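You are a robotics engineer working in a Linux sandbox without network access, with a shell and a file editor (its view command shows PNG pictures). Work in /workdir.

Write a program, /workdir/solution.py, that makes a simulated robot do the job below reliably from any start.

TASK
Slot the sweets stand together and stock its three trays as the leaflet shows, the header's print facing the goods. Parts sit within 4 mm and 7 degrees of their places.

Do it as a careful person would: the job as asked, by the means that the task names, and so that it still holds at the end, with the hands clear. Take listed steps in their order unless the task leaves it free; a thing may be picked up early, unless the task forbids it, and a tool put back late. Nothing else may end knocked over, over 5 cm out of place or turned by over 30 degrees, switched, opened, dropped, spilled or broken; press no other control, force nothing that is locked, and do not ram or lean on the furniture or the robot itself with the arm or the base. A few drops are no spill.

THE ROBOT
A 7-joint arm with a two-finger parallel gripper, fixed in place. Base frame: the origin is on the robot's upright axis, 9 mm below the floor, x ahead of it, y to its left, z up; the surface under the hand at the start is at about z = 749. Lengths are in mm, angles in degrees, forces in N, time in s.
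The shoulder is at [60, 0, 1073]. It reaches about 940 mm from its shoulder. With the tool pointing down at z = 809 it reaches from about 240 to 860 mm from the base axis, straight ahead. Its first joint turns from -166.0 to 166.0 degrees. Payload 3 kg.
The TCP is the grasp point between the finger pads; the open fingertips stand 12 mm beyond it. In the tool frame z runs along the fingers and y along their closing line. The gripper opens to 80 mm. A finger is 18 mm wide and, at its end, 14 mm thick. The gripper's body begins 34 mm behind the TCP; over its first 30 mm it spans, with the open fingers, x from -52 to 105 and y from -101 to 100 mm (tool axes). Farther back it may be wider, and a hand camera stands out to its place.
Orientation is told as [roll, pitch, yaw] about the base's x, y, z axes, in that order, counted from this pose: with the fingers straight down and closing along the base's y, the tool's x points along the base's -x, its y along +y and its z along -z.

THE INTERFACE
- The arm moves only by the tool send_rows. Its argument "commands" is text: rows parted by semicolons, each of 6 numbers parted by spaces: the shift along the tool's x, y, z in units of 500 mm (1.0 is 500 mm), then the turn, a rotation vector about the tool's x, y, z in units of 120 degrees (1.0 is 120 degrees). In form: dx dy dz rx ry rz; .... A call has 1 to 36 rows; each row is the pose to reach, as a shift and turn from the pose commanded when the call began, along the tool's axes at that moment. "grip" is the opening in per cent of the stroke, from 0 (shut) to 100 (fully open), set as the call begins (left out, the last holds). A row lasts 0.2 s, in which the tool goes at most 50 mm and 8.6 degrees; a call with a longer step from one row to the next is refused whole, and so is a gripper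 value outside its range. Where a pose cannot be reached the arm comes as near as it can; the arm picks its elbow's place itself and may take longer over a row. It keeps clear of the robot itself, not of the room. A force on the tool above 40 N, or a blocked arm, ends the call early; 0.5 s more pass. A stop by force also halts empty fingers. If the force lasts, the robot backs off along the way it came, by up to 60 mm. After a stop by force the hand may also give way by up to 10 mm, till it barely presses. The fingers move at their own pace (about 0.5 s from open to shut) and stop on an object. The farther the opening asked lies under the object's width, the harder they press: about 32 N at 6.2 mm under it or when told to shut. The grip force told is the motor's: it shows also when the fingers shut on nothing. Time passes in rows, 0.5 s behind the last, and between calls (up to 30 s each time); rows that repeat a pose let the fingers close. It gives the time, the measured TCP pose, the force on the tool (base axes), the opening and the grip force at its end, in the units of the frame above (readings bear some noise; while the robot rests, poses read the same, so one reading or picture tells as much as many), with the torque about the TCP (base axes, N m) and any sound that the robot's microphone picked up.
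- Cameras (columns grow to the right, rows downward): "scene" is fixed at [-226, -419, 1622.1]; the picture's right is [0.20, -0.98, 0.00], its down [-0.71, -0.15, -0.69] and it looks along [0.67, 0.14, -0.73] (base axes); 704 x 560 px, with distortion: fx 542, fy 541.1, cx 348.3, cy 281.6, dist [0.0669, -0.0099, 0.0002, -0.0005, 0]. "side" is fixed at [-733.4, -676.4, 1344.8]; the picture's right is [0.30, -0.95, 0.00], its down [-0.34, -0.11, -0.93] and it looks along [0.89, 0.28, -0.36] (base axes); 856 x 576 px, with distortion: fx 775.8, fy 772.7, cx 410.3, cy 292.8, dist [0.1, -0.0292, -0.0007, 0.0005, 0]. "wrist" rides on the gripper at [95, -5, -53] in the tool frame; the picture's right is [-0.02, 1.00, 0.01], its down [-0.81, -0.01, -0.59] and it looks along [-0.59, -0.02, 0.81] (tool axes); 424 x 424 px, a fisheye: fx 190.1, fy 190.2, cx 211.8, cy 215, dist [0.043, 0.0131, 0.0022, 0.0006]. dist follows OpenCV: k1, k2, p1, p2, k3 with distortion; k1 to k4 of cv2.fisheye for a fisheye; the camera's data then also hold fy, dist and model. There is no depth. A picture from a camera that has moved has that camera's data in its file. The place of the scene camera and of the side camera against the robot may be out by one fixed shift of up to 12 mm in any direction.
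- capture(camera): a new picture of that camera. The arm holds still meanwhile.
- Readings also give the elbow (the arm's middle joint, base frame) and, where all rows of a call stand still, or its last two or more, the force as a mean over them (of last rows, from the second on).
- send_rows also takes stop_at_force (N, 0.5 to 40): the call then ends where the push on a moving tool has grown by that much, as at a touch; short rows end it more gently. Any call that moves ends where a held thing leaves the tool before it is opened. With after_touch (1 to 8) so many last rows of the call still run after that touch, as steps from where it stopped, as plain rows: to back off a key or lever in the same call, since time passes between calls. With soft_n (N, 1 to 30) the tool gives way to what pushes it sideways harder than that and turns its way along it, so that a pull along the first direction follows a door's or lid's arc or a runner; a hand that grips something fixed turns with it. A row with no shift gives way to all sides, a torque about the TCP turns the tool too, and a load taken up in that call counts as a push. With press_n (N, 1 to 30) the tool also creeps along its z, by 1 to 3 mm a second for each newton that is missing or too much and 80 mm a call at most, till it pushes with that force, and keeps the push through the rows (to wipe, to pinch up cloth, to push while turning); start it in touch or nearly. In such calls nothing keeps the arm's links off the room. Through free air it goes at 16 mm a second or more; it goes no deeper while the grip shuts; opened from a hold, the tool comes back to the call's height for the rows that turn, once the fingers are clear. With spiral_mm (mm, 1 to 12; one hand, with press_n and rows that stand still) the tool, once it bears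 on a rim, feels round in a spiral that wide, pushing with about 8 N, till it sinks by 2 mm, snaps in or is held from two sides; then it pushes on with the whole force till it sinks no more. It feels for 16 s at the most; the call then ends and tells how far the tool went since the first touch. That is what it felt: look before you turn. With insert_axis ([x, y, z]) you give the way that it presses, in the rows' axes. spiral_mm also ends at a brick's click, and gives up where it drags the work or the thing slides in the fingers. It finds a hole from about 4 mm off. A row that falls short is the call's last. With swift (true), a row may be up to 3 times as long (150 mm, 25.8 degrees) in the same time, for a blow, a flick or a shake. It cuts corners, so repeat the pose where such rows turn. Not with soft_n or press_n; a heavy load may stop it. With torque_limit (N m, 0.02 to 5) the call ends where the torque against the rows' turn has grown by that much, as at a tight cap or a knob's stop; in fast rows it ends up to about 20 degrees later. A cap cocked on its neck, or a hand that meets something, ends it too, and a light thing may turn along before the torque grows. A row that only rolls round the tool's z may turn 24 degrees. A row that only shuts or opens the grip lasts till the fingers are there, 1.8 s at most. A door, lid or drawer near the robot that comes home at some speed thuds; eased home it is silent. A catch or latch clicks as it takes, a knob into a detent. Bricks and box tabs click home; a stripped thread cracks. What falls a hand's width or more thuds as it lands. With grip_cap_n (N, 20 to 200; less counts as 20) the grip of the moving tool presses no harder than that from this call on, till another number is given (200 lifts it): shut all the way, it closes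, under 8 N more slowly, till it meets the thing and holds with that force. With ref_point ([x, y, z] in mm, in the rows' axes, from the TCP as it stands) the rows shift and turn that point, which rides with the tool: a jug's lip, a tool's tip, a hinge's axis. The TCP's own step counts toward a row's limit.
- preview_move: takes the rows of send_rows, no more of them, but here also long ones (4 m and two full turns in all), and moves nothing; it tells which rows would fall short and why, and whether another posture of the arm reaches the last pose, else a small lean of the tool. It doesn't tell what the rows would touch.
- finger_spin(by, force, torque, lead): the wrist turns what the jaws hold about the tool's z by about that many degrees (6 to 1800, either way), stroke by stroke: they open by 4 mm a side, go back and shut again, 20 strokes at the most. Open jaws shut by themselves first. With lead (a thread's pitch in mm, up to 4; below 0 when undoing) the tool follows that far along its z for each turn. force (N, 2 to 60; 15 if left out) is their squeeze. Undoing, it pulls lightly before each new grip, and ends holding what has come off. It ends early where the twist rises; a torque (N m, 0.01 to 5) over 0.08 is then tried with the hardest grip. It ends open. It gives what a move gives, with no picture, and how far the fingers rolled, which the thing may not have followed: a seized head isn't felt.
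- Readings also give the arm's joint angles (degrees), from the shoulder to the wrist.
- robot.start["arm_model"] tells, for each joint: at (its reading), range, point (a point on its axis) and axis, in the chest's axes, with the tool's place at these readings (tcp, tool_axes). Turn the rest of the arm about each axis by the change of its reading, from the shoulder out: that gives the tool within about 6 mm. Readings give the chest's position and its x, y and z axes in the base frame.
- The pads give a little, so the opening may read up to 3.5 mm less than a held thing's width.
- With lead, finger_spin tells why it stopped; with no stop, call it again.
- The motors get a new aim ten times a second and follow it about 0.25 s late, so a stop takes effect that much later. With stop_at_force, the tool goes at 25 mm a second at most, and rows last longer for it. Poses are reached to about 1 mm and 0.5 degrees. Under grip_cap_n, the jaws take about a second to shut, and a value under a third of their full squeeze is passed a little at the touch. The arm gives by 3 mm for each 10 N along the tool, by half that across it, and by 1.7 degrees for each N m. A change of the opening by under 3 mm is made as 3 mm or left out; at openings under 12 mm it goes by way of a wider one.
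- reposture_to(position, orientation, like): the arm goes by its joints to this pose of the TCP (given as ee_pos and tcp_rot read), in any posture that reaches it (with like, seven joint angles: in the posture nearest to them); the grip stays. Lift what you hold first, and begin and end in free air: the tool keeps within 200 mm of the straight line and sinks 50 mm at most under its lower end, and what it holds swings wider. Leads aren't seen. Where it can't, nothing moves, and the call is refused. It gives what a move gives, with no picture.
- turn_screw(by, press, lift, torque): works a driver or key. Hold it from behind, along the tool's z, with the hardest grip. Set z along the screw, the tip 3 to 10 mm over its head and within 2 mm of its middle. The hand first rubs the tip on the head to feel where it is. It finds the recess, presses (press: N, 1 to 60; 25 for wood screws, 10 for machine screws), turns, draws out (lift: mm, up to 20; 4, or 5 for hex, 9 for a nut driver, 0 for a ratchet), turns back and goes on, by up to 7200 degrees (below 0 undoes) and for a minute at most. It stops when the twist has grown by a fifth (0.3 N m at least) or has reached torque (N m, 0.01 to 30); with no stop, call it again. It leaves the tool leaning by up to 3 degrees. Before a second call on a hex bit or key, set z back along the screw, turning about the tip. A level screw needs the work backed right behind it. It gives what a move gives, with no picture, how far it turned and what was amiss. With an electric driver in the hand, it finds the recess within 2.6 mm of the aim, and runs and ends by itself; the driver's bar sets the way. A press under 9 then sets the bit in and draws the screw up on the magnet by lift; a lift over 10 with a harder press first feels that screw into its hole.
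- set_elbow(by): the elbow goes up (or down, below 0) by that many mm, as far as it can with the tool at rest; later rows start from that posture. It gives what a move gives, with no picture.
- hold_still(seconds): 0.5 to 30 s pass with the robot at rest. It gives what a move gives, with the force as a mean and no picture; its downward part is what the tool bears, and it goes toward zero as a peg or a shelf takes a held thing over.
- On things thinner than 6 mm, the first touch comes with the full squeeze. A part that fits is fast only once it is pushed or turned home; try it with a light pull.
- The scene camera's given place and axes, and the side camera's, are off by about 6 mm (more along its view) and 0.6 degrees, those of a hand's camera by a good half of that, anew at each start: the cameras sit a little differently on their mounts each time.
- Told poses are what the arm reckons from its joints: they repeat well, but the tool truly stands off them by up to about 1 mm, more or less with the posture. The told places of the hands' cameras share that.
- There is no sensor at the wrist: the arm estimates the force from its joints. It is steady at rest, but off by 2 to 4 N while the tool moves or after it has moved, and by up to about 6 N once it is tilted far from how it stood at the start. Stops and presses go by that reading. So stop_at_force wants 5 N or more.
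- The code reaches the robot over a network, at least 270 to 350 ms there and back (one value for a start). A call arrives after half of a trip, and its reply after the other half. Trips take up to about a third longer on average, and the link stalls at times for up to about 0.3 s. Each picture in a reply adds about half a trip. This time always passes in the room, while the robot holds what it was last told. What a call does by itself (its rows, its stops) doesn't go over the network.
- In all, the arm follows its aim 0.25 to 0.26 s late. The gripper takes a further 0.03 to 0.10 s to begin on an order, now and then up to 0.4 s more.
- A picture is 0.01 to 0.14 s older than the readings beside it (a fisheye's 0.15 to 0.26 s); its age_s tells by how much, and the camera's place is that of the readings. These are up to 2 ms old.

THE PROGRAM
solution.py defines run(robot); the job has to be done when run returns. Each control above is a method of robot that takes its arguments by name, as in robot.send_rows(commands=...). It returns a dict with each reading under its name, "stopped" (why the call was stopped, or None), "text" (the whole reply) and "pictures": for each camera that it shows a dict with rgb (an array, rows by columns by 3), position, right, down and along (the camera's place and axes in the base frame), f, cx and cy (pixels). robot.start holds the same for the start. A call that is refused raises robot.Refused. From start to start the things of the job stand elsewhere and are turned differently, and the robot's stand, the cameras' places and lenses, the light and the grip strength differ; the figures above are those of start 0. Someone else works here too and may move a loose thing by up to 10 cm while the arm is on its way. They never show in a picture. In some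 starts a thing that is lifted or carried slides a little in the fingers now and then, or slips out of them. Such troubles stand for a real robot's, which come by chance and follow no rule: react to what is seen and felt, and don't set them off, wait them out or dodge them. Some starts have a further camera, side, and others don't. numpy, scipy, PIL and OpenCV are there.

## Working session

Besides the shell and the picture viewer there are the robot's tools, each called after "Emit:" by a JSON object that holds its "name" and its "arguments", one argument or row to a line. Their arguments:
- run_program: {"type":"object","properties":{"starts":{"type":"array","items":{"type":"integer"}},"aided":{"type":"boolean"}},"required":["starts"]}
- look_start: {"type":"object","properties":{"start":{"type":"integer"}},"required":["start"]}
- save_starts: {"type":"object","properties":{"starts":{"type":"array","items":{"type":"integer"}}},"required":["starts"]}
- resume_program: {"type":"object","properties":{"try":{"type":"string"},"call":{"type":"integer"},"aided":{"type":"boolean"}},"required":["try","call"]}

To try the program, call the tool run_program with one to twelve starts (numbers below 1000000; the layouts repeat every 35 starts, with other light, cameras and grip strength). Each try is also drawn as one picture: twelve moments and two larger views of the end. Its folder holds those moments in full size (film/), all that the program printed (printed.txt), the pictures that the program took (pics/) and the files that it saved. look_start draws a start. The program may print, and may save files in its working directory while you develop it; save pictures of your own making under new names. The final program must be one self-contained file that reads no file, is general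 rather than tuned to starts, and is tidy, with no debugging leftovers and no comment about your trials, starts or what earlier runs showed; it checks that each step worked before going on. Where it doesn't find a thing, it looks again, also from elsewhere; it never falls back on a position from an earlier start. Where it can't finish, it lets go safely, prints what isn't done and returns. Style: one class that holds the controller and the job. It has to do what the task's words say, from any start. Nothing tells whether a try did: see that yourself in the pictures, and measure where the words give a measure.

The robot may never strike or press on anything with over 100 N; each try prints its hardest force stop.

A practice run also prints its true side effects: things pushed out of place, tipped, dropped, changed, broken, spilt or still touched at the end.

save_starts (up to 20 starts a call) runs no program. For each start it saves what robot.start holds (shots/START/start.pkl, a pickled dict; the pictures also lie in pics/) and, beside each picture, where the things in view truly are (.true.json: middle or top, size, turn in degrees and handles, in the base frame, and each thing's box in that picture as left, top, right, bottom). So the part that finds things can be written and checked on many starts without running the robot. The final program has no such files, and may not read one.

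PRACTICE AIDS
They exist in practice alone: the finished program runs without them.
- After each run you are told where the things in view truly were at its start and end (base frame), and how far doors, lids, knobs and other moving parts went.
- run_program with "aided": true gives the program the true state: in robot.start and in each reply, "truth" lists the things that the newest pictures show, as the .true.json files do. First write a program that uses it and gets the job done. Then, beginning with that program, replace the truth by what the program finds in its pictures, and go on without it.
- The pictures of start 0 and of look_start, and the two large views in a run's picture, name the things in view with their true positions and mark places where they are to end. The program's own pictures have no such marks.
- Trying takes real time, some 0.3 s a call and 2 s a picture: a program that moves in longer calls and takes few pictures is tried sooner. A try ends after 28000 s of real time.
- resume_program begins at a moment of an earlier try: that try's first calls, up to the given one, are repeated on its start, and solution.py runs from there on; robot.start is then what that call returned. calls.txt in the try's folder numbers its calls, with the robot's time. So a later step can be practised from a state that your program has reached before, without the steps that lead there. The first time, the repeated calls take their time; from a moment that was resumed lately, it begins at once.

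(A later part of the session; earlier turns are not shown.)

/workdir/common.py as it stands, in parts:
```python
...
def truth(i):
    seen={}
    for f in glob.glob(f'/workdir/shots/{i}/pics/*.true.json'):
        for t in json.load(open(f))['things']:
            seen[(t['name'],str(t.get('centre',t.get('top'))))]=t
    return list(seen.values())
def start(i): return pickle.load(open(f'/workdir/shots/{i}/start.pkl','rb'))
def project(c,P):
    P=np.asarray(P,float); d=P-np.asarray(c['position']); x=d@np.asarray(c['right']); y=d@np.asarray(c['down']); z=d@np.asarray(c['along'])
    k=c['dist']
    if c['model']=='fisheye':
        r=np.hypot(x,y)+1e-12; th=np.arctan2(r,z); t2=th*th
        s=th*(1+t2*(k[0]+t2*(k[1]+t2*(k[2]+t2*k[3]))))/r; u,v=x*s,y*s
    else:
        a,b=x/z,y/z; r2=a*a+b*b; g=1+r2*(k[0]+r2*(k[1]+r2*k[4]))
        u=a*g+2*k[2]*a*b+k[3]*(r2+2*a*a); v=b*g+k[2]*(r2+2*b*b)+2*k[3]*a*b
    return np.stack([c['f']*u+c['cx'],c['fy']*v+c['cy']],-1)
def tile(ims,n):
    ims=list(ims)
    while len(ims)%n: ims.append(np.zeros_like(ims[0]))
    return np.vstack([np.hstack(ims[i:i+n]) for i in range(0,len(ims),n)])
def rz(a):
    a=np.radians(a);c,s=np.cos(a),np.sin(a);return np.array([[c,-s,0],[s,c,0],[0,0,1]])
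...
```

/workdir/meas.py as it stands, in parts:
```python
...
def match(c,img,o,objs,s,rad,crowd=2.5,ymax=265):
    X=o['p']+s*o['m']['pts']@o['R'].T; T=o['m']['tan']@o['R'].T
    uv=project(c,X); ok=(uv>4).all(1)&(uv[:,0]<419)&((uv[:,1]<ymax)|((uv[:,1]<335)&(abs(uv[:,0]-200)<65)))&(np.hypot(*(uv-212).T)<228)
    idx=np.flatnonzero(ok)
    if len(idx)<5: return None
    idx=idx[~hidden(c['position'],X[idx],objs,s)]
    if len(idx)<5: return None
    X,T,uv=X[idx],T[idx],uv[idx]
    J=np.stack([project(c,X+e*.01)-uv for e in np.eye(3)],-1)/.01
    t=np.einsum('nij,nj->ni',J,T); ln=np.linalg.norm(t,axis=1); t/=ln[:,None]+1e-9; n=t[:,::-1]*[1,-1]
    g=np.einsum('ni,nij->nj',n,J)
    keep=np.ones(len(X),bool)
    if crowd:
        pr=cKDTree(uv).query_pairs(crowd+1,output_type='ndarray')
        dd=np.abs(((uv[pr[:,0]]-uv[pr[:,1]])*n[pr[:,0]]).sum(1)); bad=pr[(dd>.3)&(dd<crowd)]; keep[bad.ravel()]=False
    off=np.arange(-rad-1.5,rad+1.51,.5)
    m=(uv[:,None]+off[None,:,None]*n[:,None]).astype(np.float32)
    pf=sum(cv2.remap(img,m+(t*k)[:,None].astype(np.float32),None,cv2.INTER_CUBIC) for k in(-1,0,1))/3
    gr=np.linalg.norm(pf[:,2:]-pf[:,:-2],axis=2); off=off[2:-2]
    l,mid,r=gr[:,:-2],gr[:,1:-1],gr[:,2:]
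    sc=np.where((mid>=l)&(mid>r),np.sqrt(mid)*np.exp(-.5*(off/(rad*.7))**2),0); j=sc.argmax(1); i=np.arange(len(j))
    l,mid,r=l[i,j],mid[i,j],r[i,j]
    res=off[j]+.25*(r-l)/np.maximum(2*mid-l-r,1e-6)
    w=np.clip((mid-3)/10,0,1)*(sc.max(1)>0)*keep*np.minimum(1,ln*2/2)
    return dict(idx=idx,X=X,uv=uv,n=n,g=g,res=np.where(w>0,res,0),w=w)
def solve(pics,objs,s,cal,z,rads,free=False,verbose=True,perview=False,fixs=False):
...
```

```bash
cd /workdir; mkdir -p src; cat > src/a_head.py <<'E'
"""Slots the sweets stand together and stocks it as its leaflet shows.

Every part has an edge model. The models are found in the hand camera's pictures and fitted to
them, which also gives the table's height, the kit's size and the error of the camera's mount.
Lengths are in mm and angles in degrees; a pose is a 4 x 4 matrix in the robot's base frame.
"""
import itertools
from types import SimpleNamespace as Record

import cv2
import numpy as np
from numpy.linalg import inv, norm
from scipy.optimize import linear_sum_assignment
from scipy.spatial import cKDTree
from scipy.spatial.transform import Rotation

X, Y, Z = np.eye(3)


# ------------------------------------------------------------------------------------ geometry

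def shift(x=0.0, y=0.0, z=0.0):
    pose = np.eye(4)
    pose[:3, 3] = x, y, z
    return pose


def turn(vector):
    """The pose that turns about a rotation vector."""
    pose = np.eye(4)
    pose[:3, :3] = cv2.Rodrigues(np.radians(np.asarray(vector, float)))[0]
    return pose


def motion(six):
    """The pose of a shift and a rotation vector."""
    return shift(*six[:3]) @ turn(six[3:])


def amount(pose):
    """The shift and the rotation vector of a pose."""
    return np.r_[pose[:3, 3], Rotation.from_matrix(pose[:3, :3]).as_rotvec(degrees=True)]


def carried(pose, points):
    return np.asarray(points, float) @ pose[:3, :3].T + pose[:3, 3]


def heading(vector):
    return np.degrees(np.arctan2(vector[1], vector[0]))


def wrapped(angle, period=360):
    return (angle + period / 2) % period - period / 2


def block(x, y, depth, width, low, high):
    """The lowest and the highest corner of an upright block round (x, y)."""
    return [[x - depth / 2, y - width / 2, low], [x + depth / 2, y + width / 2, high]]


def depth_in(boxes, points):
    """How deep each point lies in the nearest of the boxes; below 0 outside them."""
    over = np.maximum(boxes[:, 0] - points[:, None], points[:, None] - boxes[:, 1])
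    return -(norm(np.maximum(over, 0), axis=2) + np.minimum(over.max(2), 0)).min(1)


def blocked(boxes, points, eye):
    """Which points the boxes hide from the eye."""
    rays = eye - points
    slope = 1 / np.where(abs(rays) < 1e-9, 1e-9, rays)
    hidden = np.zeros(len(points), bool)
    for low, high in boxes:
        a, b = (low + 0.05 - points) * slope, (high - 0.05 - points) * slope
        hidden |= np.minimum(a, b).max(1).clip(0) < np.maximum(a, b).min(1).clip(None, 1)
    return hidden


def skin(boxes, step):
    """Points all over the faces of the boxes."""
    points = []
    for low, high in boxes:
        lines = [np.linspace(a, b, int((b - a) / step) + 2) for a, b in zip(low, high)]
        grid = np.stack(np.meshgrid(*lines), -1).reshape(-1, 3)
        points.append(grid[((grid == low) | (grid == high)).any(1)])
    return np.vstack(points)


def shape(solids, cuts=(), rings=()):
    """The model of a body of blocks: points along its edges, their directions, and its bulk."""
    blocks = np.array(list(solids) + list(cuts), float)
    lines = [np.unique(blocks[:, :, k].round(3)) for k in range(3)]
    middles = np.stack(np.meshgrid(*[(g[1:] + g[:-1]) / 2 for g in lines], indexing="ij"), -1)
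    filled = np.zeros(middles.shape[:3], bool)
    for number, (low, high) in enumerate(blocks):
        filled[((middles > low) & (middles < high)).all(-1)] = number < len(solids)

    points, ways = [], []
    for k, (a, b) in enumerate([(1, 2), (0, 2), (0, 1)]):
        cells = np.moveaxis(np.pad(filled, 1).astype(int), k, 2)
        runs = np.diff((np.diff(np.diff(cells, axis=0), axis=1) != 0).astype(int), axis=2)
        for (i, j, first), (_, _, last) in zip(np.argwhere(runs > 0), np.argwhere(runs < 0)):
            low, high = lines[k][first] + 1.5, lines[k][last] - 1.5
            count = max(1, int((high - low) / 2))
            edge = np.zeros((count, 3))
            edge[:, a], edge[:, b] = lines[a][i], lines[b][j]
            edge[:, k] = low + (np.arange(count) + 0.5) / count * (high - low)
            points.append(edge)
            ways.append(np.tile(np.eye(3)[k], (count, 1)))
    angles = np.linspace(0, 2 * np.pi, 48, endpoint=False)[:, None]
    for *centre, radius in rings:
        points.append(centre + radius * (np.cos(angles) * X + np.sin(angles) * Y))
        ways.append(np.cos(angles) * Y - np.sin(angles) * X)

    boxes, left = [], filled.copy()
    while left.any():
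        low = np.argwhere(left)[0]
        high = low + 1
        for step in np.eye(3, dtype=int):
            while ((high + step <= filled.shape).all()
                   and filled[tuple(map(slice, low, high + step))].all()):
                high += step
        left[tuple(map(slice, low, high))] = False
        boxes.append([[g[i] for g, i in zip(lines, corner)] for corner in (low, high)])
    return Record(points=np.vstack(points), ways=np.vstack(ways), boxes=np.array(boxes),
                  size=np.array([g[-1] - g[0] for g in lines]), round=False)


def tube_shape(diameter, height):
    solids = [block(0, 0, diameter * np.cos(a), diameter * np.sin(a), 0, height)
              for a in np.radians([15, 30, 45, 60, 75])]
    model = shape(solids, rings=[(0, 0, z, diameter / 2) for z in (0, height)])
    return Record(points=model.points[-96:], ways=model.ways[-96:], boxes=np.array(solids),
                  size=np.array([diameter, diameter, height], float), round=True)


def tray_shape(pockets=(), rings=()):
    slots = [block(0, y, 25.4, 7.4, 0, 5) for y in SIDES]
    return shape([block(0, 0, 48, 231, 0, 21), block(0, 0, 48, 270, 0, 5)],
                 slots + list(pockets), rings)


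# ------------------------------------------------------------------------------------- the kit
# Sizes are those of the kit's drawing; the real kit is this times a factor that is measured.
# A part's origin is the middle of its underside; on the stand, x runs to the back, y to the left.

SIDES = (122, -122)
SLOT_FLOOR = 4
POST = 77
POCKET_FLOOR = 5
RACK_FLOOR = 5
RACK_SLOTS = (-35, 0, 35)
FIVE, FOUR = (90, 45, 0, -45, -90), (84, 28, -28, -84)

BASE = shape([block(0, 0, 200, 280, 0, 18)],
             [block(0, y, 181.2, 6.6, SLOT_FLOOR, 18) for y in SIDES])
BOARD = shape([block(0, 0, 180, 6, 0, 26), block(25, 0, 130, 6, 0, 56),
               block(51, 0, 78, 6, 0, 86), block(POST, 0, 26, 6, 0, 180),
               block(-66, 0, 24, 6, 0, 40), block(-14, 0, 24, 6, 0, 70),
               block(38, 0, 24, 6, 0, 100)], [block(POST, 0, 4.8, 6, 155, 180)])
HEADER = shape([block(0, 0, 4, 270, 0, 100)], [block(0, y, 4, 7, 0, 25) for y in SIDES])
RACK = shape([block(0, 0, 200, 100, 0, 23)])
SMALL_PACK = shape([block(0, 0, 22, 40, 0, 60)])
LARGE_PACK = shape([block(0, 0, 32, 51, 0, 75)])
TUBE = tube_shape(34, 76)

TIERS = [
    Record(tray="white tray", x=-66, z=26, pockets=FIVE, goods=SMALL_PACK,
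           shape=tray_shape([block(0, y, 24.2, 42.2, POCKET_FLOOR, 21) for y in FIVE]),
           stock=["mint pack"] * 2 + ["lemon pack"] + ["cherry pack"] * 2),
    Record(tray="black tray", x=-14, z=56, pockets=FIVE, goods=TUBE,
           shape=tray_shape(rings=[(0, y, 21, 18) for y in FIVE]),
           stock=["hazelnut tube"] * 2 + ["peanut tube"] * 2 + ["raisin tube"]),
    Record(tray="brown tray", x=38, z=86, pockets=FOUR, goods=LARGE_PACK,
           shape=tray_shape([block(0, y, 34.2, 53.2, POCKET_FLOOR, 21) for y in FOUR]),
           stock=["rose pack"] * 2 + ["pistachio pack"] * 2)]
E
cat > src/b_optics.py <<'E'


# ------------------------------------------------------------------------------------ the robot

FINGERS_DOWN = np.diag([-1.0, 1, -1, 1])
TIP = 12
STROKE = 80


def hand_boxes(opening):
    """The bulk of the hand in the tool's frame; the fingers come first."""
    fingers = [block(0, side * (opening / 2 + middle), width, thick, low, high)
               for side in (1, -1)
               for middle, width, thick, low, high in [(7, 18, 14, -8, TIP), (11, 20, 18, -20, -8),
                                                       (15, 21, 24, -34, -20)]]
    return np.array(fingers + [
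        block(0, 0, 40, 204, -50, -34), block(0, 0, 54, 204, -105, -50),
        block(0, 0, 100, 190, -230, -105), block(-42, 0, 28, 42, -86, -47),
        block(90, 0, 40, 42, -88, -47), block(50, 0, 50, 20, -100, -68)])


def project(lens, points):
    """Pixels of points that are given in the camera's frame."""
    x, y, z = np.moveaxis(points, -1, 0)
    k = lens.get("dist", np.zeros(5))
    if lens.get("model") == "fisheye":
        r = np.hypot(x, y) + 1e-9
        angle = np.arctan2(r, z)
        gain = angle * np.polyval([k[3], k[2], k[1], k[0], 1], angle ** 2) / r
        u, v = x * gain, y * gain
    else:
        a, b = x / z.clip(1), y / z.clip(1)
        r2 = (a * a + b * b).clip(0, 2)
        gain = np.polyval([k[4], k[1], k[0], 1], r2)
        u = a * gain + 2 * k[2] * a * b + k[3] * (r2 + 2 * a * a)
        v = b * gain + 2 * k[3] * a * b + k[2] * (r2 + 2 * b * b)
    return np.stack([lens["f"] * u + lens["cx"], lens.get("fy", lens["f"]) * v + lens["cy"]], -1)


def sample(image, pixels, how=cv2.INTER_LINEAR):
    return cv2.remap(image, pixels.astype(np.float32), None, how)
E
cat > t1.py <<'E'
from meas import *
import glob
def load(d):
    out=[]
    for f in sorted(glob.glob(d+'/pics/*wrist.json')):
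        c={k:(np.array(v) if isinstance(v,list) else v) for k,v in json.load(open(f)).items()}; c['rgb']=cv2.imread(f[:-4]+'png')[...,::-1].copy(); out.append(c)
    return out
if __name__=='__main__':
    ims=[]
    for i in [0,3,6]:
        L=load(f'runs/005_start{i}'); ims+=[L[k]['rgb'][...,::-1] for k in (2,4,6,9 if len(L)>9 else 7)]
    cv2.imwrite('v/a.png',tile(ims,4))
E
python3 t1.py
```

```text
(no output)
```

View /workdir/v/a.png

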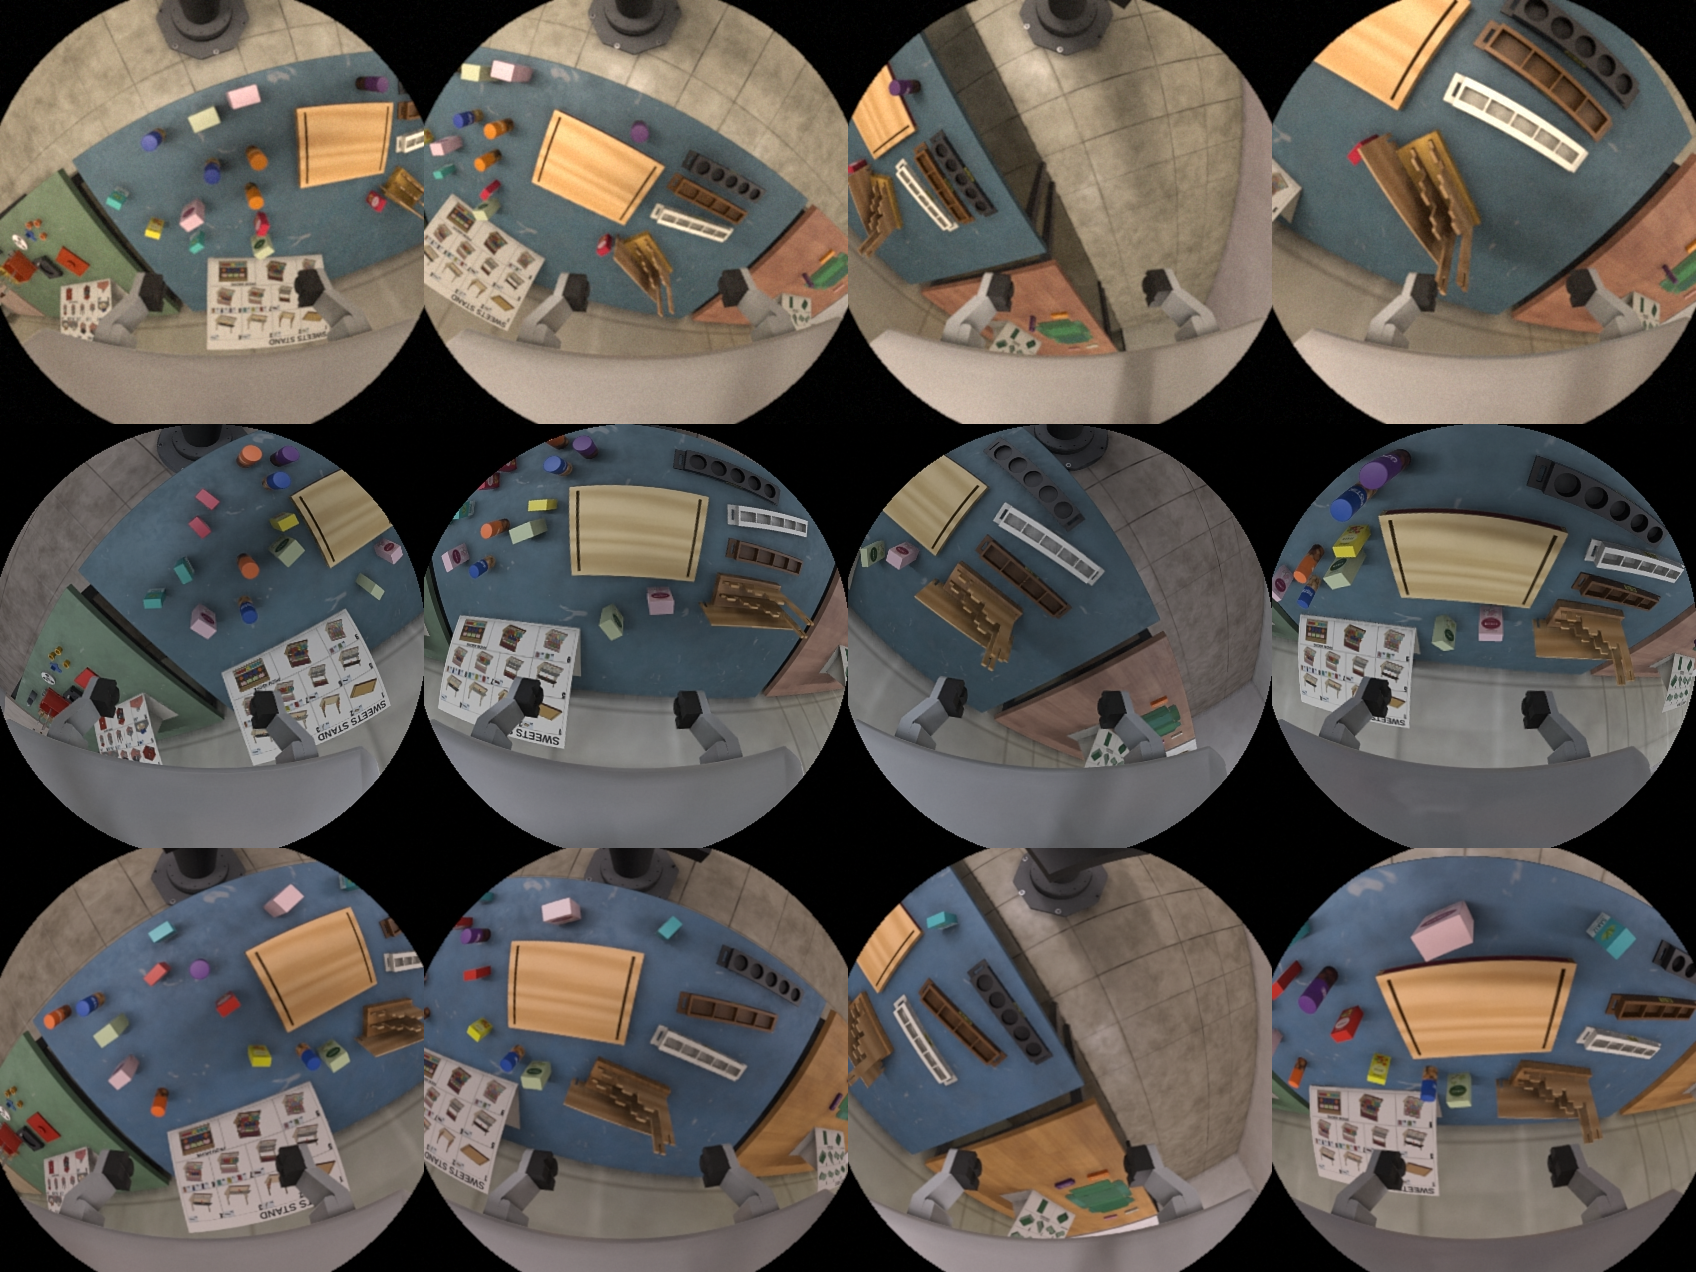

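```bash
cd /workdir; python3 - <<'E'
from common import *
import collections
S=collections.defaultdict(list);rad=[]
for i in list(range(37))+[70,105,140]:
    s=start(i);T=truth(i)
    c=s['pictures']['wrist'];yy,xx=np.mgrid[:424,:424];r=np.hypot(xx-c['cx'],yy-c['cy']).astype(int);pr=np.bincount(r.ravel(),c['rgb'].mean(2).ravel())/np.bincount(r.ravel());rad.append((int(np.flatnonzero(pr>25).max()),int(pr[-10])))
    for cam in ['scene','wrist']:
        c=s['pictures'][cam]
        for t in T:
            if 'board' in t['name']: continue
            P=np.array(t['centre'][:2]+[t['foot_top_z'][1]])
            if 'tray' in t['name']: P=P+rz(t['yaw'])@[0,0,0]
            uv=project(c,P)
            if cam=='wrist' and (np.hypot(*(uv-212))>200 or uv[1]>250): continue
            if not(5<uv[0]<c['rgb'].shape[1]-5 and 5<uv[1]<c['rgb'].shape[0]-5): continue
            p=cv2.getRectSubPix(c['rgb'],(3,3),tuple(map(float,uv))).reshape(-1,3).astype(np.float32)
            if p.std(0).max()>10: continue
            S[t['name']].append(cv2.cvtColor(p.mean(0)[None,None]/255,cv2.COLOR_RGB2HSV)[0,0])
for n,v in S.items():
    v=np.array(v); h0=np.degrees(np.angle(np.exp(1j*np.radians(v[:,0])).mean())); v[:,0]=(v[:,0]-h0+180)%360-180+h0
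    print(n,len(v),*[np.percentile(v[:,k],[3,15,50,85,97]).round(2 if k else 0) for k in range(3)])
print(rad)
E
```

```text
mint gum pack 81 [160. 164. 175. 186. 203.] [0.24 0.4  0.53 0.59 0.63] [0.33 0.47 0.69 0.85 0.92]
cherry drop pack 63 [-145.  -14.   -7.    1.    9.] [0.19 0.54 0.76 0.82 0.86] [0.43 0.61 0.76 0.9  0.96]
black stand tray 41 [-153. -115.   20.   73.  110.] [0.03 0.07 0.1  0.15 0.18] [0.05 0.07 0.14 0.23 0.3 ]
raisin tube 54 [-148.  -92.  -82.  -69.  -58.] [0.23 0.33 0.42 0.5  0.54] [0.24 0.35 0.46 0.54 0.64]
brown stand tray 35 [ 0. 18. 24. 29. 32.] [0.04 0.33 0.49 0.6  0.72] [0.14 0.22 0.28 0.38 0.91]
rose delight pack 41 [-48. -22.  -5.  11.  22.] [0.01 0.09 0.16 0.2  0.26] [0.64 0.79 0.9  1.   1.  ]
hazelnut tube 79 [-138.   16.   20.   30.   32.] [0.23 0.66 0.74 0.85 0.91] [0.49 0.7  0.83 0.95 1.  ]
white stand tray 27 [-76.  29.  55.  76. 185.] [0.01 0.04 0.1  0.17 0.24] [0.34 0.39 0.53 0.85 0.99]
lemon drop pack 28 [42. 50. 58. 60. 64.] [0.43 0.56 0.73 0.89 0.99] [0.65 0.79 0.91 1.   1.  ]
peanut tube 89 [-144. -141. -138. -133. -128.] [0.4  0.5  0.62 0.7  0.73] [0.34 0.46 0.55 0.7  0.75]
[(230, 1), (227, 0), (235, 0), (217, 0), (225, 0), (219, 0), (233, 0), (224, 0), (222, 0), (233, 0), (225, 0), (241, 0), (240, 0), (237, 0), (220, 0), (233, 0), (225, 0), (225, 0), (226, 0), (239, 1), (237, 1), (233, 0), (228, 0), (238, 0), (230, 0), (240, 0), (226, 0), (240, 0), (228, 0), (245, 0), (230, 0), (225, 0), (243, 0), (232, 0), (241, 0), (222, 0), (227, 0), (234, 1), (218, 0), (221, 0)]
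```

```bash
cd /workdir; cat >> src/a_head.py <<'E'

COLOURS = {"mint pack": (85, 176, 168), "lemon pack": (230, 220, 60), "cherry pack": (200, 52, 64),
           "hazelnut tube": (215, 112, 52), "peanut tube": (52, 78, 145),
           "raisin tube": (102, 67, 120), "rose pack": (225, 189, 194),
           "pistachio pack": (192, 204, 155), "white tray": (210, 205, 195),
           "black tray": (62, 61, 63), "brown tray": (112, 80, 60), "base": (205, 165, 108),
           "wood": (130, 95, 55), "paper": (185, 178, 170), "print": (100, 36, 46),
           "table": (65, 90, 110)}
E
cat >> src/b_optics.py <<'E'


def tint(rgb):
    """Colours as two figures for hue and saturation and a lesser one for brightness."""
    r, g, b = np.moveaxis(np.asarray(rgb, np.float32), -1, 0)
    value = np.maximum(np.maximum(r, g), b) + 6
    return np.stack([(r - (g + b) / 2) / value, 0.87 * (g - b) / value, 0.35 * np.log(value)], -1)


def likeness(tints, colour):
    return np.exp(-0.5 * ((tints - tint(colour)) ** 2).sum(-1) / 0.2 ** 2)


def top_face(model):
    """Points on the faces of a model that lie at its very top."""
    points = skin(model.boxes, 2.5)
    points = points[points[:, 2] > model.size[2] - 0.1]
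    return points[(abs(points[:, :2]) < model.size[:2] / 2 - 2).all(1)]
E
cat > src/c_see.py <<'E'


class SweetsStand:
    """The controller and the job."""

    def __init__(self, robot):
        self.robot = robot
        self.reading = robot.start
        self.aim = self.tool()
        self.table = 742.0
        self.scale = 0.96
        self.mount_error = {name: np.eye(4) for name in robot.start["pictures"]}
        self.parts = []
        self.held = None

    # ---------------------------------------------------------------------------------- seeing

    def tool(self):
        pose = shift(*self.reading["ee_pos"])
        pose[:3, :3] = Rotation.from_euler("xyz", self.reading["tcp_rot"], degrees=True).as_matrix()
        return pose @ FINGERS_DOWN

    def sized(self, pose):
        """The map from the drawing's sizes in a part's frame to the base frame."""
        return pose @ np.diag([self.scale] * 3 + [1])

    def offset(self, x=0.0, y=0.0, z=0.0):
        """A shift by lengths of the drawing."""
        return shift(*self.scale * np.array([x, y, z]))

    def look(self, camera="wrist"):
        """A new picture, with its camera's pose and the pixels that show the room."""
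        lens = self.robot.capture(camera=camera)["pictures"][camera]
        rgb = np.asarray(lens["rgb"], np.float32)
        told = shift(*lens["position"])
        told[:3, :3] = Rotation.from_matrix(
            np.column_stack([lens["right"], lens["down"], lens["along"]])).as_matrix()
        rows, columns = np.indices(rgb.shape[:2])
        ring = np.hypot(columns - lens["cx"], rows - lens["cy"]).astype(int)
        light = np.bincount(ring.ravel(), rgb.mean(2).ravel()) / np.bincount(ring.ravel()).clip(1)
        clear = np.pad((ring < np.flatnonzero(light > 15).max() - 4)[3:-3, 3:-3], 3)
        return Record(camera=camera, lens=lens, told=told, rgb=cv2.GaussianBlur(rgb, (0, 0), 0.6),
                      clear=clear.astype(np.uint8), tool=self.tool(), opening=self.reading["width"])

    def eye(self, view):
        return view.told @ self.mount_error[view.camera]

    def pixels(self, view, points):
        return project(view.lens, carried(inv(self.eye(view)), points))

    def in_sight(self, view, points, parts):
        """Which of the points the picture shows, past the hand and the given parts."""
        eye = self.eye(view)[:3, 3]
        pixels = self.pixels(view, points).round().astype(int)
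        columns, rows = pixels.clip(0, np.array(view.clear.shape[::-1]) - 1).T
        seen = view.clear[rows, columns] > 0
        bodies = [(view.tool, hand_boxes(view.opening)[:10] + [[-2], [2]])]
        for pose, boxes in bodies + [(self.sized(part.pose), part.shape.boxes) for part in parts]:
            back = inv(pose)
            local, origin = carried(back, points[seen]), carried(back, eye)
            hidden = blocked([(boxes[:, 0].min(0), boxes[:, 1].max(0))], local, origin)
            hidden[hidden] = blocked(boxes, local[hidden], origin)
            seen[seen] = ~hidden
        return seen

    def edges(self, view, part, others):
        """The points on a part's edges that a picture shows, and the edges' directions."""
        points, ways, size = part.shape.points, part.shape.ways, part.shape.size
        pose = self.sized(part.pose)
        if part.shape.round:
            eye = carried(inv(pose), self.eye(view)[:3, 3])
            spread = np.degrees(np.arccos(min(1, size[0] / 2 / norm(eye[:2]))))
            line = np.linspace([size[0] / 2, 0, 2], [size[0] / 2, 0, size[2] - 2], 36)
            sides = [carried(turn(Z * (heading(eye) + a)), line) for a in (spread, -spread)]
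            points, ways = np.vstack([points] + sides), np.vstack([ways, np.tile(Z, (72, 1))])
        points = carried(pose, points)
        seen = self.in_sight(view, points, others)
        return points[seen], ways[seen] @ part.pose[:3, :3].T

    def match(self, view, points, ways, reach):
        """For points on edges: how far off the picture's nearest edge is, in pixels, how much
        that counts, and how the pixel moves across the edge when the point moves."""
        pixels = self.pixels(view, points)
        slopes = np.stack([self.pixels(view, points + 0.01 * e) - pixels for e in np.eye(3)], -1) * 100
        along = np.einsum("nij,nj->ni", slopes, ways)
        length = norm(along, axis=1) + 1e-9
        along /= length[:, None]
        across = along[:, ::-1] * [1, -1]
        steps = np.arange(-reach - 1, reach + 1.1, 0.5)
        line = pixels[:, None] + steps[:, None] * across[:, None]
        profile = sum(sample(view.rgb, line + k * along[:, None], cv2.INTER_CUBIC) for k in (-1, 0, 1)) / 3
        contrast = norm(profile[:, 2:] - profile[:, :-2], axis=2)
        contrast *= np.sqrt(100 / (profile.mean((1, 2)) + 15))[:, None]
        before, at, after, steps = contrast[:, :-2], contrast[:, 1:-1], contrast[:, 2:], steps[2:-2]
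        merit = (at >= before) * (at > after) * np.sqrt((at - 2).clip(0)) * np.exp(-(steps / reach) ** 2)
        best = np.arange(len(points)), merit.argmax(1)
        before, at, after = before[best], at[best], after[best]
        miss = steps[best[1]] + (0.25 * (after - before) / (2 * at - before - after).clip(1e-6)).clip(-1, 1)
        share = length.clip(0, 1)
        a, b = cKDTree(pixels).query_pairs(3, output_type="ndarray").T
        gap = abs(((pixels[a] - pixels[b]) * across[a]).sum(1))
        crowded = (gap > 0.4) & (gap < 2.5)
        share[np.r_[a[crowded], b[crowded]]] *= 0.15
        return Record(miss=miss, share=share, sure=((at - 3) / 5).clip(0, 1) * (merit[best] > 0),
                      slope=np.einsum("ni,nij->nj", across, slopes))

    def fit(self, groups, views, spread, reaches=(8, 5, 3, 2, 2), pivot=None, rig=(0,) * 8):
        """Moves each rigid group of parts till its edges lie on those of the pictures.

        spread tells how far a group may be off along and about the axes of the pivot, which is its
        first part unless given. rig tells the same of the camera's mount, then of the kit's size
        and of the table's height. Gives for each group the share of its edges that was found."""
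        moved = [part for group in groups for part in group]
        scene = moved + [part for part in self.parts if not any(part is p for p in moved)]
        spreads = np.r_[rig, np.tile(spread, len(groups))]
        gone = np.zeros(len(spreads))
        for reach in reaches:
            pivots = [group[0].pose if pivot is None else pivot for group in groups]
            rows, matches, owners = [], [], []
            for view, (number, group) in itertools.product(views, enumerate(groups)):
                points, ways = map(np.vstack, zip(*[self.edges(view, p, scene) for p in group]))
                if len(points) < 6:
                    continue
                found = self.match(view, points, ways, reach)
                row = np.zeros((len(points), len(spreads)))
                for first, sign, frame in ((0, -1, self.eye(view)), (8 + 6 * number, 1, pivots[number])):
                    lever = np.radians(np.cross(points - frame[:3, 3], found.slope))
                    row[:, first:first + 6] = sign * np.hstack([found.slope @ frame[:3, :3], lever @ frame[:3, :3]])
                row[:, 6] = (found.slope * (points - pivots[number][:3, 3])).sum(1)
                row[:, 7] = found.slope[:, 2]
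                rows.append(row * spreads)
                matches.append([found.miss, found.share, found.sure])
                owners.append(np.full(len(points), number))
            if not rows:
                return np.zeros(len(groups))
            rows, (miss, share, sure) = np.vstack(rows), np.hstack(matches)
            left = miss
            for width in (0.6, 0.4, 0.25, 0.2):
                weighted = rows.T * share * sure / (1 + (left / (width * reach)) ** 2)
                step = np.linalg.solve(weighted @ rows + np.eye(len(gone)), weighted @ miss - gone)
                left = miss - rows @ step
            gone += step
            step *= spreads
            self.mount_error[views[0].camera] = self.mount_error[views[0].camera] @ motion(step[:6])
            self.scale *= 1 + step[6]
            self.table += step[7]
            for group, frame, six in zip(groups, pivots, step[8:].reshape(-1, 6)):
                change = shift(z=step[7]) @ frame @ motion(six) @ inv(frame)
                for part in group:
                    part.pose = change @ shift(*step[6] * (part.pose - frame)[:3, 3]) @ part.pose
        owners = np.concatenate(owners)
        hits = np.bincount(owners, share * sure * (abs(left) < 1), len(groups))
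        return hits / (np.bincount(owners, share, len(groups)) + 3)

    def plan_view(self, views, grid, height):
        """The pictures laid on a level plane: their tints, their weights and the edges' directions."""
        points = grid + Z * (self.table + height * self.scale)
        coarse = points[::3, ::3]
        tints, weights, edges = [], [], 0
        for view in views:
            rgb = sample(view.rgb, self.pixels(view, points))
            seen = self.in_sight(view, coarse.reshape(-1, 3), []).reshape(coarse.shape[:2])
            rays = self.eye(view)[:3, 3] - coarse
            weight = cv2.erode(seen.astype(np.uint8), None) * (
                view.lens["f"] ** 2 * rays[..., 2] / norm(rays, axis=2) ** 3).clip(0, 1) ** 1.5
            weight = cv2.resize(weight.astype(np.float32), rgb.shape[1::-1])
            slope = cv2.Sobel(rgb, -1, 1, 0) + 1j * cv2.Sobel(rgb, -1, 0, 1)
            edges = edges + weight * (slope ** 2).sum(2) / ((abs(slope) ** 2).sum(2) + 35 * (rgb.mean(2) + 15))
            tints.append(tint(rgb))
            weights.append(weight)
        total = sum(weights) + 1e-4
        return Record(tints=np.array(tints), weights=np.array(weights) / total, edges=edges / total)

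    def search(self, views, centre, radius, wanted, cell=3.0, count=4):
        """The likeliest poses on the table for each wanted thing, the best first, with a score.

        A wanted thing has edge points with their directions, level patches of known colour and the
        headings to be tried."""
        line = np.arange(-radius, radius, cell)
        grid = np.stack(np.meshgrid(centre[0] + line, centre[1] + line, [0]), -1)[:, :, 0]
        plans = {}

        def plan(height):
            if height not in plans:
                plans[height] = self.plan_view(views, grid, height)
            return plans[height]

        def gather(image, points, weights, yaw):
            cells = carried(turn(Z * yaw), points)[:, :2] * self.scale / cell
            half = int(abs(cells).max()) + 2
            kernel = np.zeros((2 * half + 1,) * 2, np.float32)
            for corner in itertools.product((0, 1), repeat=2):
                near = np.floor(cells).astype(int) + corner
                np.add.at(kernel, tuple(near.T[::-1] + half), weights * (1 - abs(cells - near)).prod(1))
            return cv2.filter2D(image, -1, kernel, borderType=cv2.BORDER_CONSTANT)

        results = []
        for thing in wanted:
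            heights = thing.points[:, 2].round()
            alike = [(plan(h).weights * likeness(plan(h).tints, colour)).sum(0)
                     for points, colour in thing.patches for h in [points[0, 2].round()]]
            best, best_yaw = np.zeros((2,) + grid.shape[:2], np.float32)
            for yaw in thing.yaws:
                ways = ((thing.ways @ [1, 1j, 0]) * np.exp(1j * np.radians(yaw + 90))) ** 2 / len(heights)
                score = sum(gather(half(plan(h).edges).astype(np.float32), thing.points[heights == h],
                                   half(ways[heights == h]), yaw)
                            for h in np.unique(heights) for half in (np.real, np.imag))
                for image, (points, _) in zip(alike, thing.patches):
                    score *= gather(image, points, 1 / len(points), yaw)
                best_yaw[score > best] = yaw
                best = np.maximum(best, score)
            found = []
            for _ in range(count):
                row, column = np.unravel_index(best.argmax(), best.shape)
                pose = shift(*grid[row, column] + Z * self.table) @ turn(Z * best_yaw[row, column])
                found.append((float(best[row, column]), pose))
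                cv2.circle(best, (int(column), int(row)), int(22 / cell), 0, -1)
            results.append(found)
        return results

    @staticmethod
    def outline(model, colour):
        """What to search for to find a thing by its top."""
        level = (model.points[:, 2] > model.size[2] - 0.1) & (abs(model.ways[:, 2]) < 0.1)
        step = 180 if model.round else np.clip(600 / model.size[:2].max(), 2.5, 12)
        return Record(points=model.points[level], ways=model.ways[level],
                      patches=[(top_face(model), colour)], yaws=np.arange(0, 180, step))
E
cat > build.sh <<'E'
cat /workdir/src/*.py > /workdir/sol.py
E
sh build.sh; cat > dev.py <<'E'
import sys; sys.path.insert(0,'/workdir')
from sol import *
import sol, pickle, json, glob, time
from common import truth, tile
def overlay(S,view,parts=None,f=2):
    parts=S.parts if parts is None else parts
    im=cv2.resize(np.asarray(view.lens['rgb'])[...,::-1],None,fx=f,fy=f,interpolation=cv2.INTER_CUBIC)
    for p in parts:
        P,_=S.edges(view,p,parts)
        for x,y in np.round((S.pixels(view,P)+.5)*f-.5).astype(int): im[y,x]=(0,255,0)
    return im
def show(T): return np.r_[T[:3,3],Rotation.from_matrix(T[:3,:3]).as_euler('xyz',degrees=True)].round(2).tolist()
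class Pics:
    """old runs: pictures only"""
    def __init__(s,d,i):
        from t1 import load
        s.L=load(d); s.start=pickle.load(open(f'/workdir/shots/{i}/start.pkl','rb')); s.k=0
    def capture(s,camera): return dict(pictures={camera:s.L[s.k]})
def old_views(d,i):
    r=Pics(d,i);S=SweetsStand(r);v=S.look();mount=inv(v.tool)@v.told;V=[]
    for r.k in range(len(r.L)):
        v=S.look();v.tool=v.told@inv(mount);V.append(v)
    return S,V
E
cat > t2.py <<'E'
from dev import *
ims=[]
for i in [0,1,3,4,5,6]:
    S,V=old_views(f'runs/005_start{i}',i);T=truth(i);t=time.time()
    sc=S.robot.start['pictures']['scene'];C=sc['position']+sc['along']*(740-sc['position'][2])/sc['along'][2]
    f=S.search(V[1:7],C,450,[S.outline(BASE,COLOURS['base'])],cell=6)[0]
    print(i,[round(a,2) for a,b in f],show(f[0][1]),round(time.time()-t,1))
    base=Record(name='base',shape=BASE,pose=f[0][1]);S.parts=[base]
    q=S.fit([[base]],V[1:],(20,20,0,0,0,5),(10,8,6,4,3,2,2),rig=(4,4,5,.4,.4,.4,.04,15))
    tr=[t for t in T if 'tray' in t['name']][0]
    print('  ',q.round(2),amount(S.mount_error['wrist']).round(2),round(S.table,1),tr['foot_top_z'][0],round(S.scale*270,1),tr['size'][0],round(time.time()-t,1))
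    names=[(t.tray,t.shape) for t in TIERS]+[(n,t.goods) for t in TIERS for n in sorted(set(t.stock))]
    res=S.search(V[1:],C,650,[S.outline(s,COLOURS[n]) for n,s in names])
    print('   t',round(time.time()-t,1))
    for (n,sh),f in zip(names,res):
        o=[]
        for a,P in f:
            p=Record(name=n,shape=sh,pose=P);q=S.fit([[p]],V[1:],(8,8,0,0,0,8),(3,2,2))[0]
            d=min(norm(np.array(t['centre'][:2])-p.pose[:2,3]) for t in T if t['name'].split()[0]==n.split()[0]) if 'pist' not in n else -1
            o.append('%.2f q%.2f d%.0f'%(a,q,d))
        print('     ',n,' | '.join(o))
    pickle.dump((S.mount_error,S.table,S.scale,base.pose),open(f'v/cal{i}.pkl','wb'))
E
python3 t2.py
```

```text
0 [0.74, 0.46, 0.45, 0.4] [592.67, -256.82, 742.0, 0.0, 0.0, 135.0] 0.5
   [0.92] [-2.15  0.43  1.91  0.3   0.08  0.16] 747.7 749.0 258.2 258.0 0.8
   t 9.4
      white tray 0.69 q0.91 d2 | 0.51 q0.75 d42 | 0.47 q0.76 d43 | 0.45 q0.80 d20
      black tray 0.44 q0.91 d1 | 0.36 q0.73 d42 | 0.35 q0.73 d44 | 0.29 q0.58 d85
      brown tray 0.61 q0.93 d2 | 0.42 q0.70 d52 | 0.38 q0.71 d22 | 0.36 q0.70 d56
      cherry pack 0.60 q0.86 d3 | 0.39 q0.78 d2 | 0.13 q0.41 d27 | 0.07 q0.36 d39
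      lemon pack 0.63 q0.90 d2 | 0.17 q0.47 d22 | 0.13 q0.52 d741 | 0.06 q0.48 d721
      mint pack 0.59 q0.89 d2 | 0.56 q0.89 d2 | 0.14 q0.53 d22 | 0.09 q0.42 d37
      hazelnut tube 0.77 q0.94 d2 | 0.75 q0.95 d2 | 0.14 q0.37 d468 | 0.11 q0.54 d259
      peanut tube 0.53 q0.88 d2 | 0.38 q0.86 d2 | 0.04 q0.41 d32 | 0.04 q0.41 d32
      raisin tube 0.39 q0.92 d2 | 0.25 q0.86 d473 | 0.19 q0.88 d399 | 0.04 q0.41 d369
      pistachio pack 0.77 q0.86 d-1 | 0.64 q0.80 d-1 | 0.49 q0.94 d-1 | 0.42 q0.89 d-1
      rose pack 0.84 q0.94 d286 | 0.77 q0.89 d1 | 0.52 q0.86 d227 | 0.41 q0.80 d215
1 [0.71, 0.52, 0.43, 0.39] [607.22, 168.21, 742.0, 0.0, 0.0, 177.5] 0.5
   [0.98] [-3.16  2.41  5.66 -0.48  0.43 -0.22] 743.1 743.0 255.9 256.0 1.0
   t 10.5
      white tray 0.71 q0.93 d0 | 0.49 q0.67 d41 | 0.47 q0.78 d41 | 0.32 q0.46 d86
      black tray 0.59 q0.96 d0 | 0.46 q0.71 d43 | 0.41 q0.79 d42 | 0.30 q0.46 d85
      brown tray 0.51 q0.94 d1 | 0.34 q0.68 d25 | 0.31 q0.61 d53 | 0.27 q0.79 d54
      cherry pack 0.55 q0.93 d1 | 0.52 q0.90 d1 | 0.07 q0.46 d22 | 0.05 q0.37 d155
      lemon pack 0.67 q0.93 d0 | 0.14 q0.40 d19 | 0.05 q0.07 d932 | 0.05 q0.10 d909
      mint pack 0.58 q0.91 d1 | 0.56 q0.93 d0 | 0.15 q0.33 d25 | 0.15 q0.34 d21
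      hazelnut tube 0.78 q0.94 d1 | 0.74 q0.98 d1 | 0.08 q0.24 d613 | 0.07 q0.44 d153
      peanut tube 0.64 q0.90 d0 | 0.62 q0.77 d1 | 0.10 q0.38 d32 | 0.08 q0.38 d30
      raisin tube 0.56 q0.98 d0 | 0.09 q0.90 d75 | 0.08 q0.30 d19 | 0.07 q0.77 d332
      pistachio pack 0.80 q0.94 d-1 | 0.79 q0.80 d-1 | 0.48 q0.95 d-1 | 0.46 q0.84 d-1
      rose pack 0.81 q0.95 d0 | 0.79 q0.84 d181 | 0.42 q0.94 d266 | 0.41 q0.80 d76
3 [0.53, 0.33, 0.28, 0.27] [420.95, -285.46, 742.0, 0.0, 0.0, 142.5] 0.6
   [0.98] [-3.06 -1.39 -1.46 -0.59  0.3   0.15] 732.4 733.0 266.6 267.0 1.1
   t 11.4
      white tray 0.60 q0.92 d1 | 0.41 q0.66 d46 | 0.40 q0.78 d44 | 0.38 q0.81 d18
      black tray 0.47 q0.96 d1 | 0.37 q0.72 d146 | 0.37 q0.68 d45 | 0.35 q0.77 d44
      brown tray 0.29 q0.96 d1 | 0.26 q0.41 d349 | 0.22 q0.59 d95 | 0.22 q0.40 d328
      cherry pack 0.27 q0.88 d1 | 0.24 q0.86 d1 | 0.21 q0.32 d564 | 0.17 q0.38 d597
      lemon pack 0.47 q0.92 d1 | 0.07 q0.39 d23 | 0.04 q0.34 d20 | 0.01 q0.31 d485
      mint pack 0.64 q0.90 d1 | 0.60 q0.89 d1 | 0.10 q0.44 d22 | 0.10 q0.36 d22
      hazelnut tube 0.61 q0.91 d1 | 0.57 q0.86 d1 | 0.11 q0.31 d556 | 0.09 q0.31 d596
      peanut tube 0.69 q0.84 d1 | 0.65 q0.92 d1 | 0.11 q0.92 d62 | 0.04 q0.41 d34
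      raisin tube 0.59 q0.92 d0 | 0.14 q0.53 d358 | 0.14 q0.60 d409 | 0.14 q0.54 d365
      pistachio pack 0.65 q0.91 d-1 | 0.64 q0.92 d-1 | 0.31 q0.85 d-1 | 0.28 q0.95 d-1
      rose pack 0.64 q0.85 d0 | 0.57 q0.95 d544 | 0.42 q0.91 d246 | 0.40 q0.92 d466
4 [0.63, 0.44, 0.42, 0.39] [401.16, 494.69, 742.0, 0.0, 0.0, 7.5] 0.5
   [0.95] [-0.31 -2.64  5.14 -0.3   0.2  -0.11] 746.8 746.0 268.6 269.0 0.8
   t 9.6
      white tray 0.78 q0.93 d0 | 0.51 q0.71 d45 | 0.49 q0.79 d43 | 0.49 q0.81 d18
      black tray 0.53 q0.96 d1 | 0.42 q0.77 d45 | 0.39 q0.78 d44 | 0.30 q0.64 d90
      brown tray 0.55 q0.90 d1 | 0.33 q0.63 d56 | 0.32 q0.72 d22 | 0.31 q0.74 d55
      cherry pack 0.73 q0.91 d1 | 0.64 q0.91 d1 | 0.20 q0.24 d361 | 0.15 q0.46 d218
      lemon pack 0.76 q0.89 d1 | 0.15 q0.52 d22 | 0.11 q0.42 d16 | 0.05 q0.30 d39
      mint pack 0.74 q0.90 d0 | 0.61 q0.91 d1 | 0.16 q0.48 d19 | 0.13 q0.46 d24
      hazelnut tube 0.81 q0.94 d1 | 0.77 q0.96 d1 | 0.14 q0.35 d423 | 0.12 q0.36 d246
      peanut tube 0.78 q0.93 d0 | 0.69 q0.88 d1 | 0.06 q0.94 d154 | 0.04 q0.52 d354
      raisin tube 0.65 q0.94 d1 | 0.13 q0.88 d227 | 0.08 q0.55 d336 | 0.07 q0.34 d668
      pistachio pack 0.83 q0.94 d-1 | 0.78 q0.94 d-1 | 0.38 q0.94 d-1 | 0.36 q0.94 d-1
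      rose pack 0.84 q0.94 d1 | 0.80 q0.94 d204 | 0.63 q0.94 d235 | 0.63 q0.94 d101
5 [0.72, 0.46, 0.43, 0.4] [521.3, 34.56, 742.0, 0.0, 0.0, 0.0] 0.5
   [0.99] [ 1.21 -0.5   6.9  -0.53  0.26 -0.15] 736.3 736.0 260.7 260.0 1.0
   t 10.2
      white tray 0.71 q0.88 d2 | 0.51 q0.73 d25 | 0.50 q0.69 d48 | 0.47 q0.77 d40
      black tray 0.57 q0.90 d1 | 0.43 q0.63 d43 | 0.41 q0.73 d43 | 0.29 q0.51 d86
      brown tray 0.47 q0.88 d1 | 0.34 q0.64 d23 | 0.30 q0.58 d56 | 0.27 q0.71 d22
      cherry pack 0.66 q0.83 d1 | 0.45 q0.79 d0 | 0.12 q0.31 d64 | 0.11 q0.40 d24
      lemon pack 0.65 q0.95 d1 | 0.10 q0.48 d19 | 0.05 q0.66 d9 | 0.03 q0.32 d38
      mint pack 0.61 q0.82 d1 | 0.54 q0.87 d0 | 0.12 q0.61 d21 | 0.11 q0.32 d20
      hazelnut tube 0.72 q0.91 d1 | 0.62 q0.90 d0 | 0.09 q0.42 d66 | 0.05 q0.35 d449
      peanut tube 0.52 q0.87 d0 | 0.50 q0.78 d0 | 0.05 q0.88 d49 | 0.04 q0.34 d32
      raisin tube 0.49 q0.88 d1 | 0.05 q0.87 d73 | 0.05 q0.50 d295 | 0.04 q0.78 d49
      pistachio pack 0.85 q0.90 d-1 | 0.78 q0.87 d-1 | 0.55 q0.75 d-1 | 0.55 q0.74 d-1
      rose pack 0.81 q0.74 d271 | 0.73 q0.75 d0 | 0.42 q0.90 d363 | 0.38 q0.87 d338
6 [0.73, 0.43, 0.42, 0.42] [546.31, 40.29, 742.0, 0.0, 0.0, 5.0] 0.5
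   [0.98] [ 0.96 -2.01 -2.52  0.02  0.12  0.32] 742.6 742.0 257.6 257.0 1.0
   t 10.2
      white tray 0.65 q0.90 d1 | 0.43 q0.66 d40 | 0.41 q0.81 d16 | 0.40 q0.78 d41
      black tray 0.55 q0.94 d2 | 0.46 q0.64 d42 | 0.41 q0.78 d43 | 0.33 q0.46 d85
      brown tray 0.52 q0.95 d2 | 0.36 q0.70 d24 | 0.34 q0.61 d55 | 0.30 q0.79 d20
      cherry pack 0.62 q0.91 d0 | 0.48 q0.81 d2 | 0.16 q0.56 d255 | 0.15 q0.39 d19
      lemon pack 0.68 q0.90 d1 | 0.11 q0.33 d21 | 0.05 q0.34 d18 | 0.03 q0.22 d357
      mint pack 0.63 q0.96 d1 | 0.57 q0.88 d1 | 0.10 q0.33 d21 | 0.09 q0.42 d17
      hazelnut tube 0.74 q0.87 d1 | 0.73 q0.97 d1 | 0.12 q0.41 d32 | 0.08 q0.49 d252
      peanut tube 0.72 q0.91 d1 | 0.59 q0.96 d0 | 0.06 q0.36 d39 | 0.06 q0.91 d228
      raisin tube 0.67 q0.92 d1 | 0.12 q0.96 d228 | 0.09 q0.26 d30 | 0.08 q0.58 d284
      pistachio pack 0.77 q0.95 d-1 | 0.75 q0.91 d-1 | 0.42 q0.97 d-1 | 0.40 q0.91 d-1
      rose pack 0.84 q0.97 d1 | 0.80 q0.91 d472 | 0.48 q0.91 d409 | 0.47 q0.95 d350
```

```bash
cd /workdir; cat > t3.py <<'E'
from dev import *
from scipy.optimize import least_squares, minimize
ims=[]
for i,vi,px,use in [(6,2,[(168,283),(311,236)],[1,2,3]),(3,2,[(222,245),(347,185)],[1,2,3,4])]:
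    S,V=old_views(f'runs/005_start{i}',i);S.mount_error,S.table,S.scale,bp=pickle.load(open(f'v/cal{i}.pkl','rb'))
    P=[least_squares(lambda x:S.pixels(V[vi],np.r_[x,S.table])-p,V[vi].tool[:2,3]).x for p in px]
    c=(P[0]+P[1])/2;yaw=heading(P[1]-P[0])-90;print('width',norm(P[0]-P[1]),S.scale)
    u,v=np.meshgrid(np.arange(250,-250,-.57),np.arange(380,-20,-.57));G=np.stack([v,u,0*u],-1)
    def im(k,tilt,st=1):
        T=shift(*c,S.table)@turn(Z*yaw)@turn(-Y*tilt);W=carried(T,G[::st,::st]);return sample(V[k].lens['rgb'],S.pixels(V[k],W),cv2.INTER_CUBIC).astype(float),S.in_sight(V[k],W.reshape(-1,3),[]).reshape(W.shape[:2])
    def cost(t):
        (a,ma),(b,mb)=im(2,t,4),im(3,t,4);m=ma&mb&(abs(u[::4,::4])<190)&(v[::4,::4]>10)&(v[::4,::4]<280);return np.corrcoef(a[m].ravel(),b[m].ravel())[0,1]
    ts=np.arange(35,75,1.);cs=[cost(t) for t in ts];t=ts[np.argmax(cs)];print(t,max(cs))
    A=[im(k,t) for k in use];o=(sum(a*m[...,None] for a,m in A)/(sum(m for a,m in A)[...,None]+1e-6)*1.3).clip(0,255).astype(np.uint8)[...,::-1].copy()
    for a in range(-240,250,20):
        x=int((250-a)/.57);cv2.putText(o,str(a),(x-12,12),0,.35,(255,255,255))
        for b in range(0,380,20): y=int((380-b)/.57);cv2.circle(o,(x,y),1,(0,0,255),-1);cv2.putText(o,str(b),(0,y+4),0,.35,(255,255,255))
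    ims.append(o)
cv2.imwrite('v/a.png',tile(ims,2))
E
python3 t3.py
```

```text
width 432.0037450138098 0.9539158520746157
65.0 0.9609800380322194
width 438.40738591495557 0.987491288553467
61.0 0.9605099021568505
```

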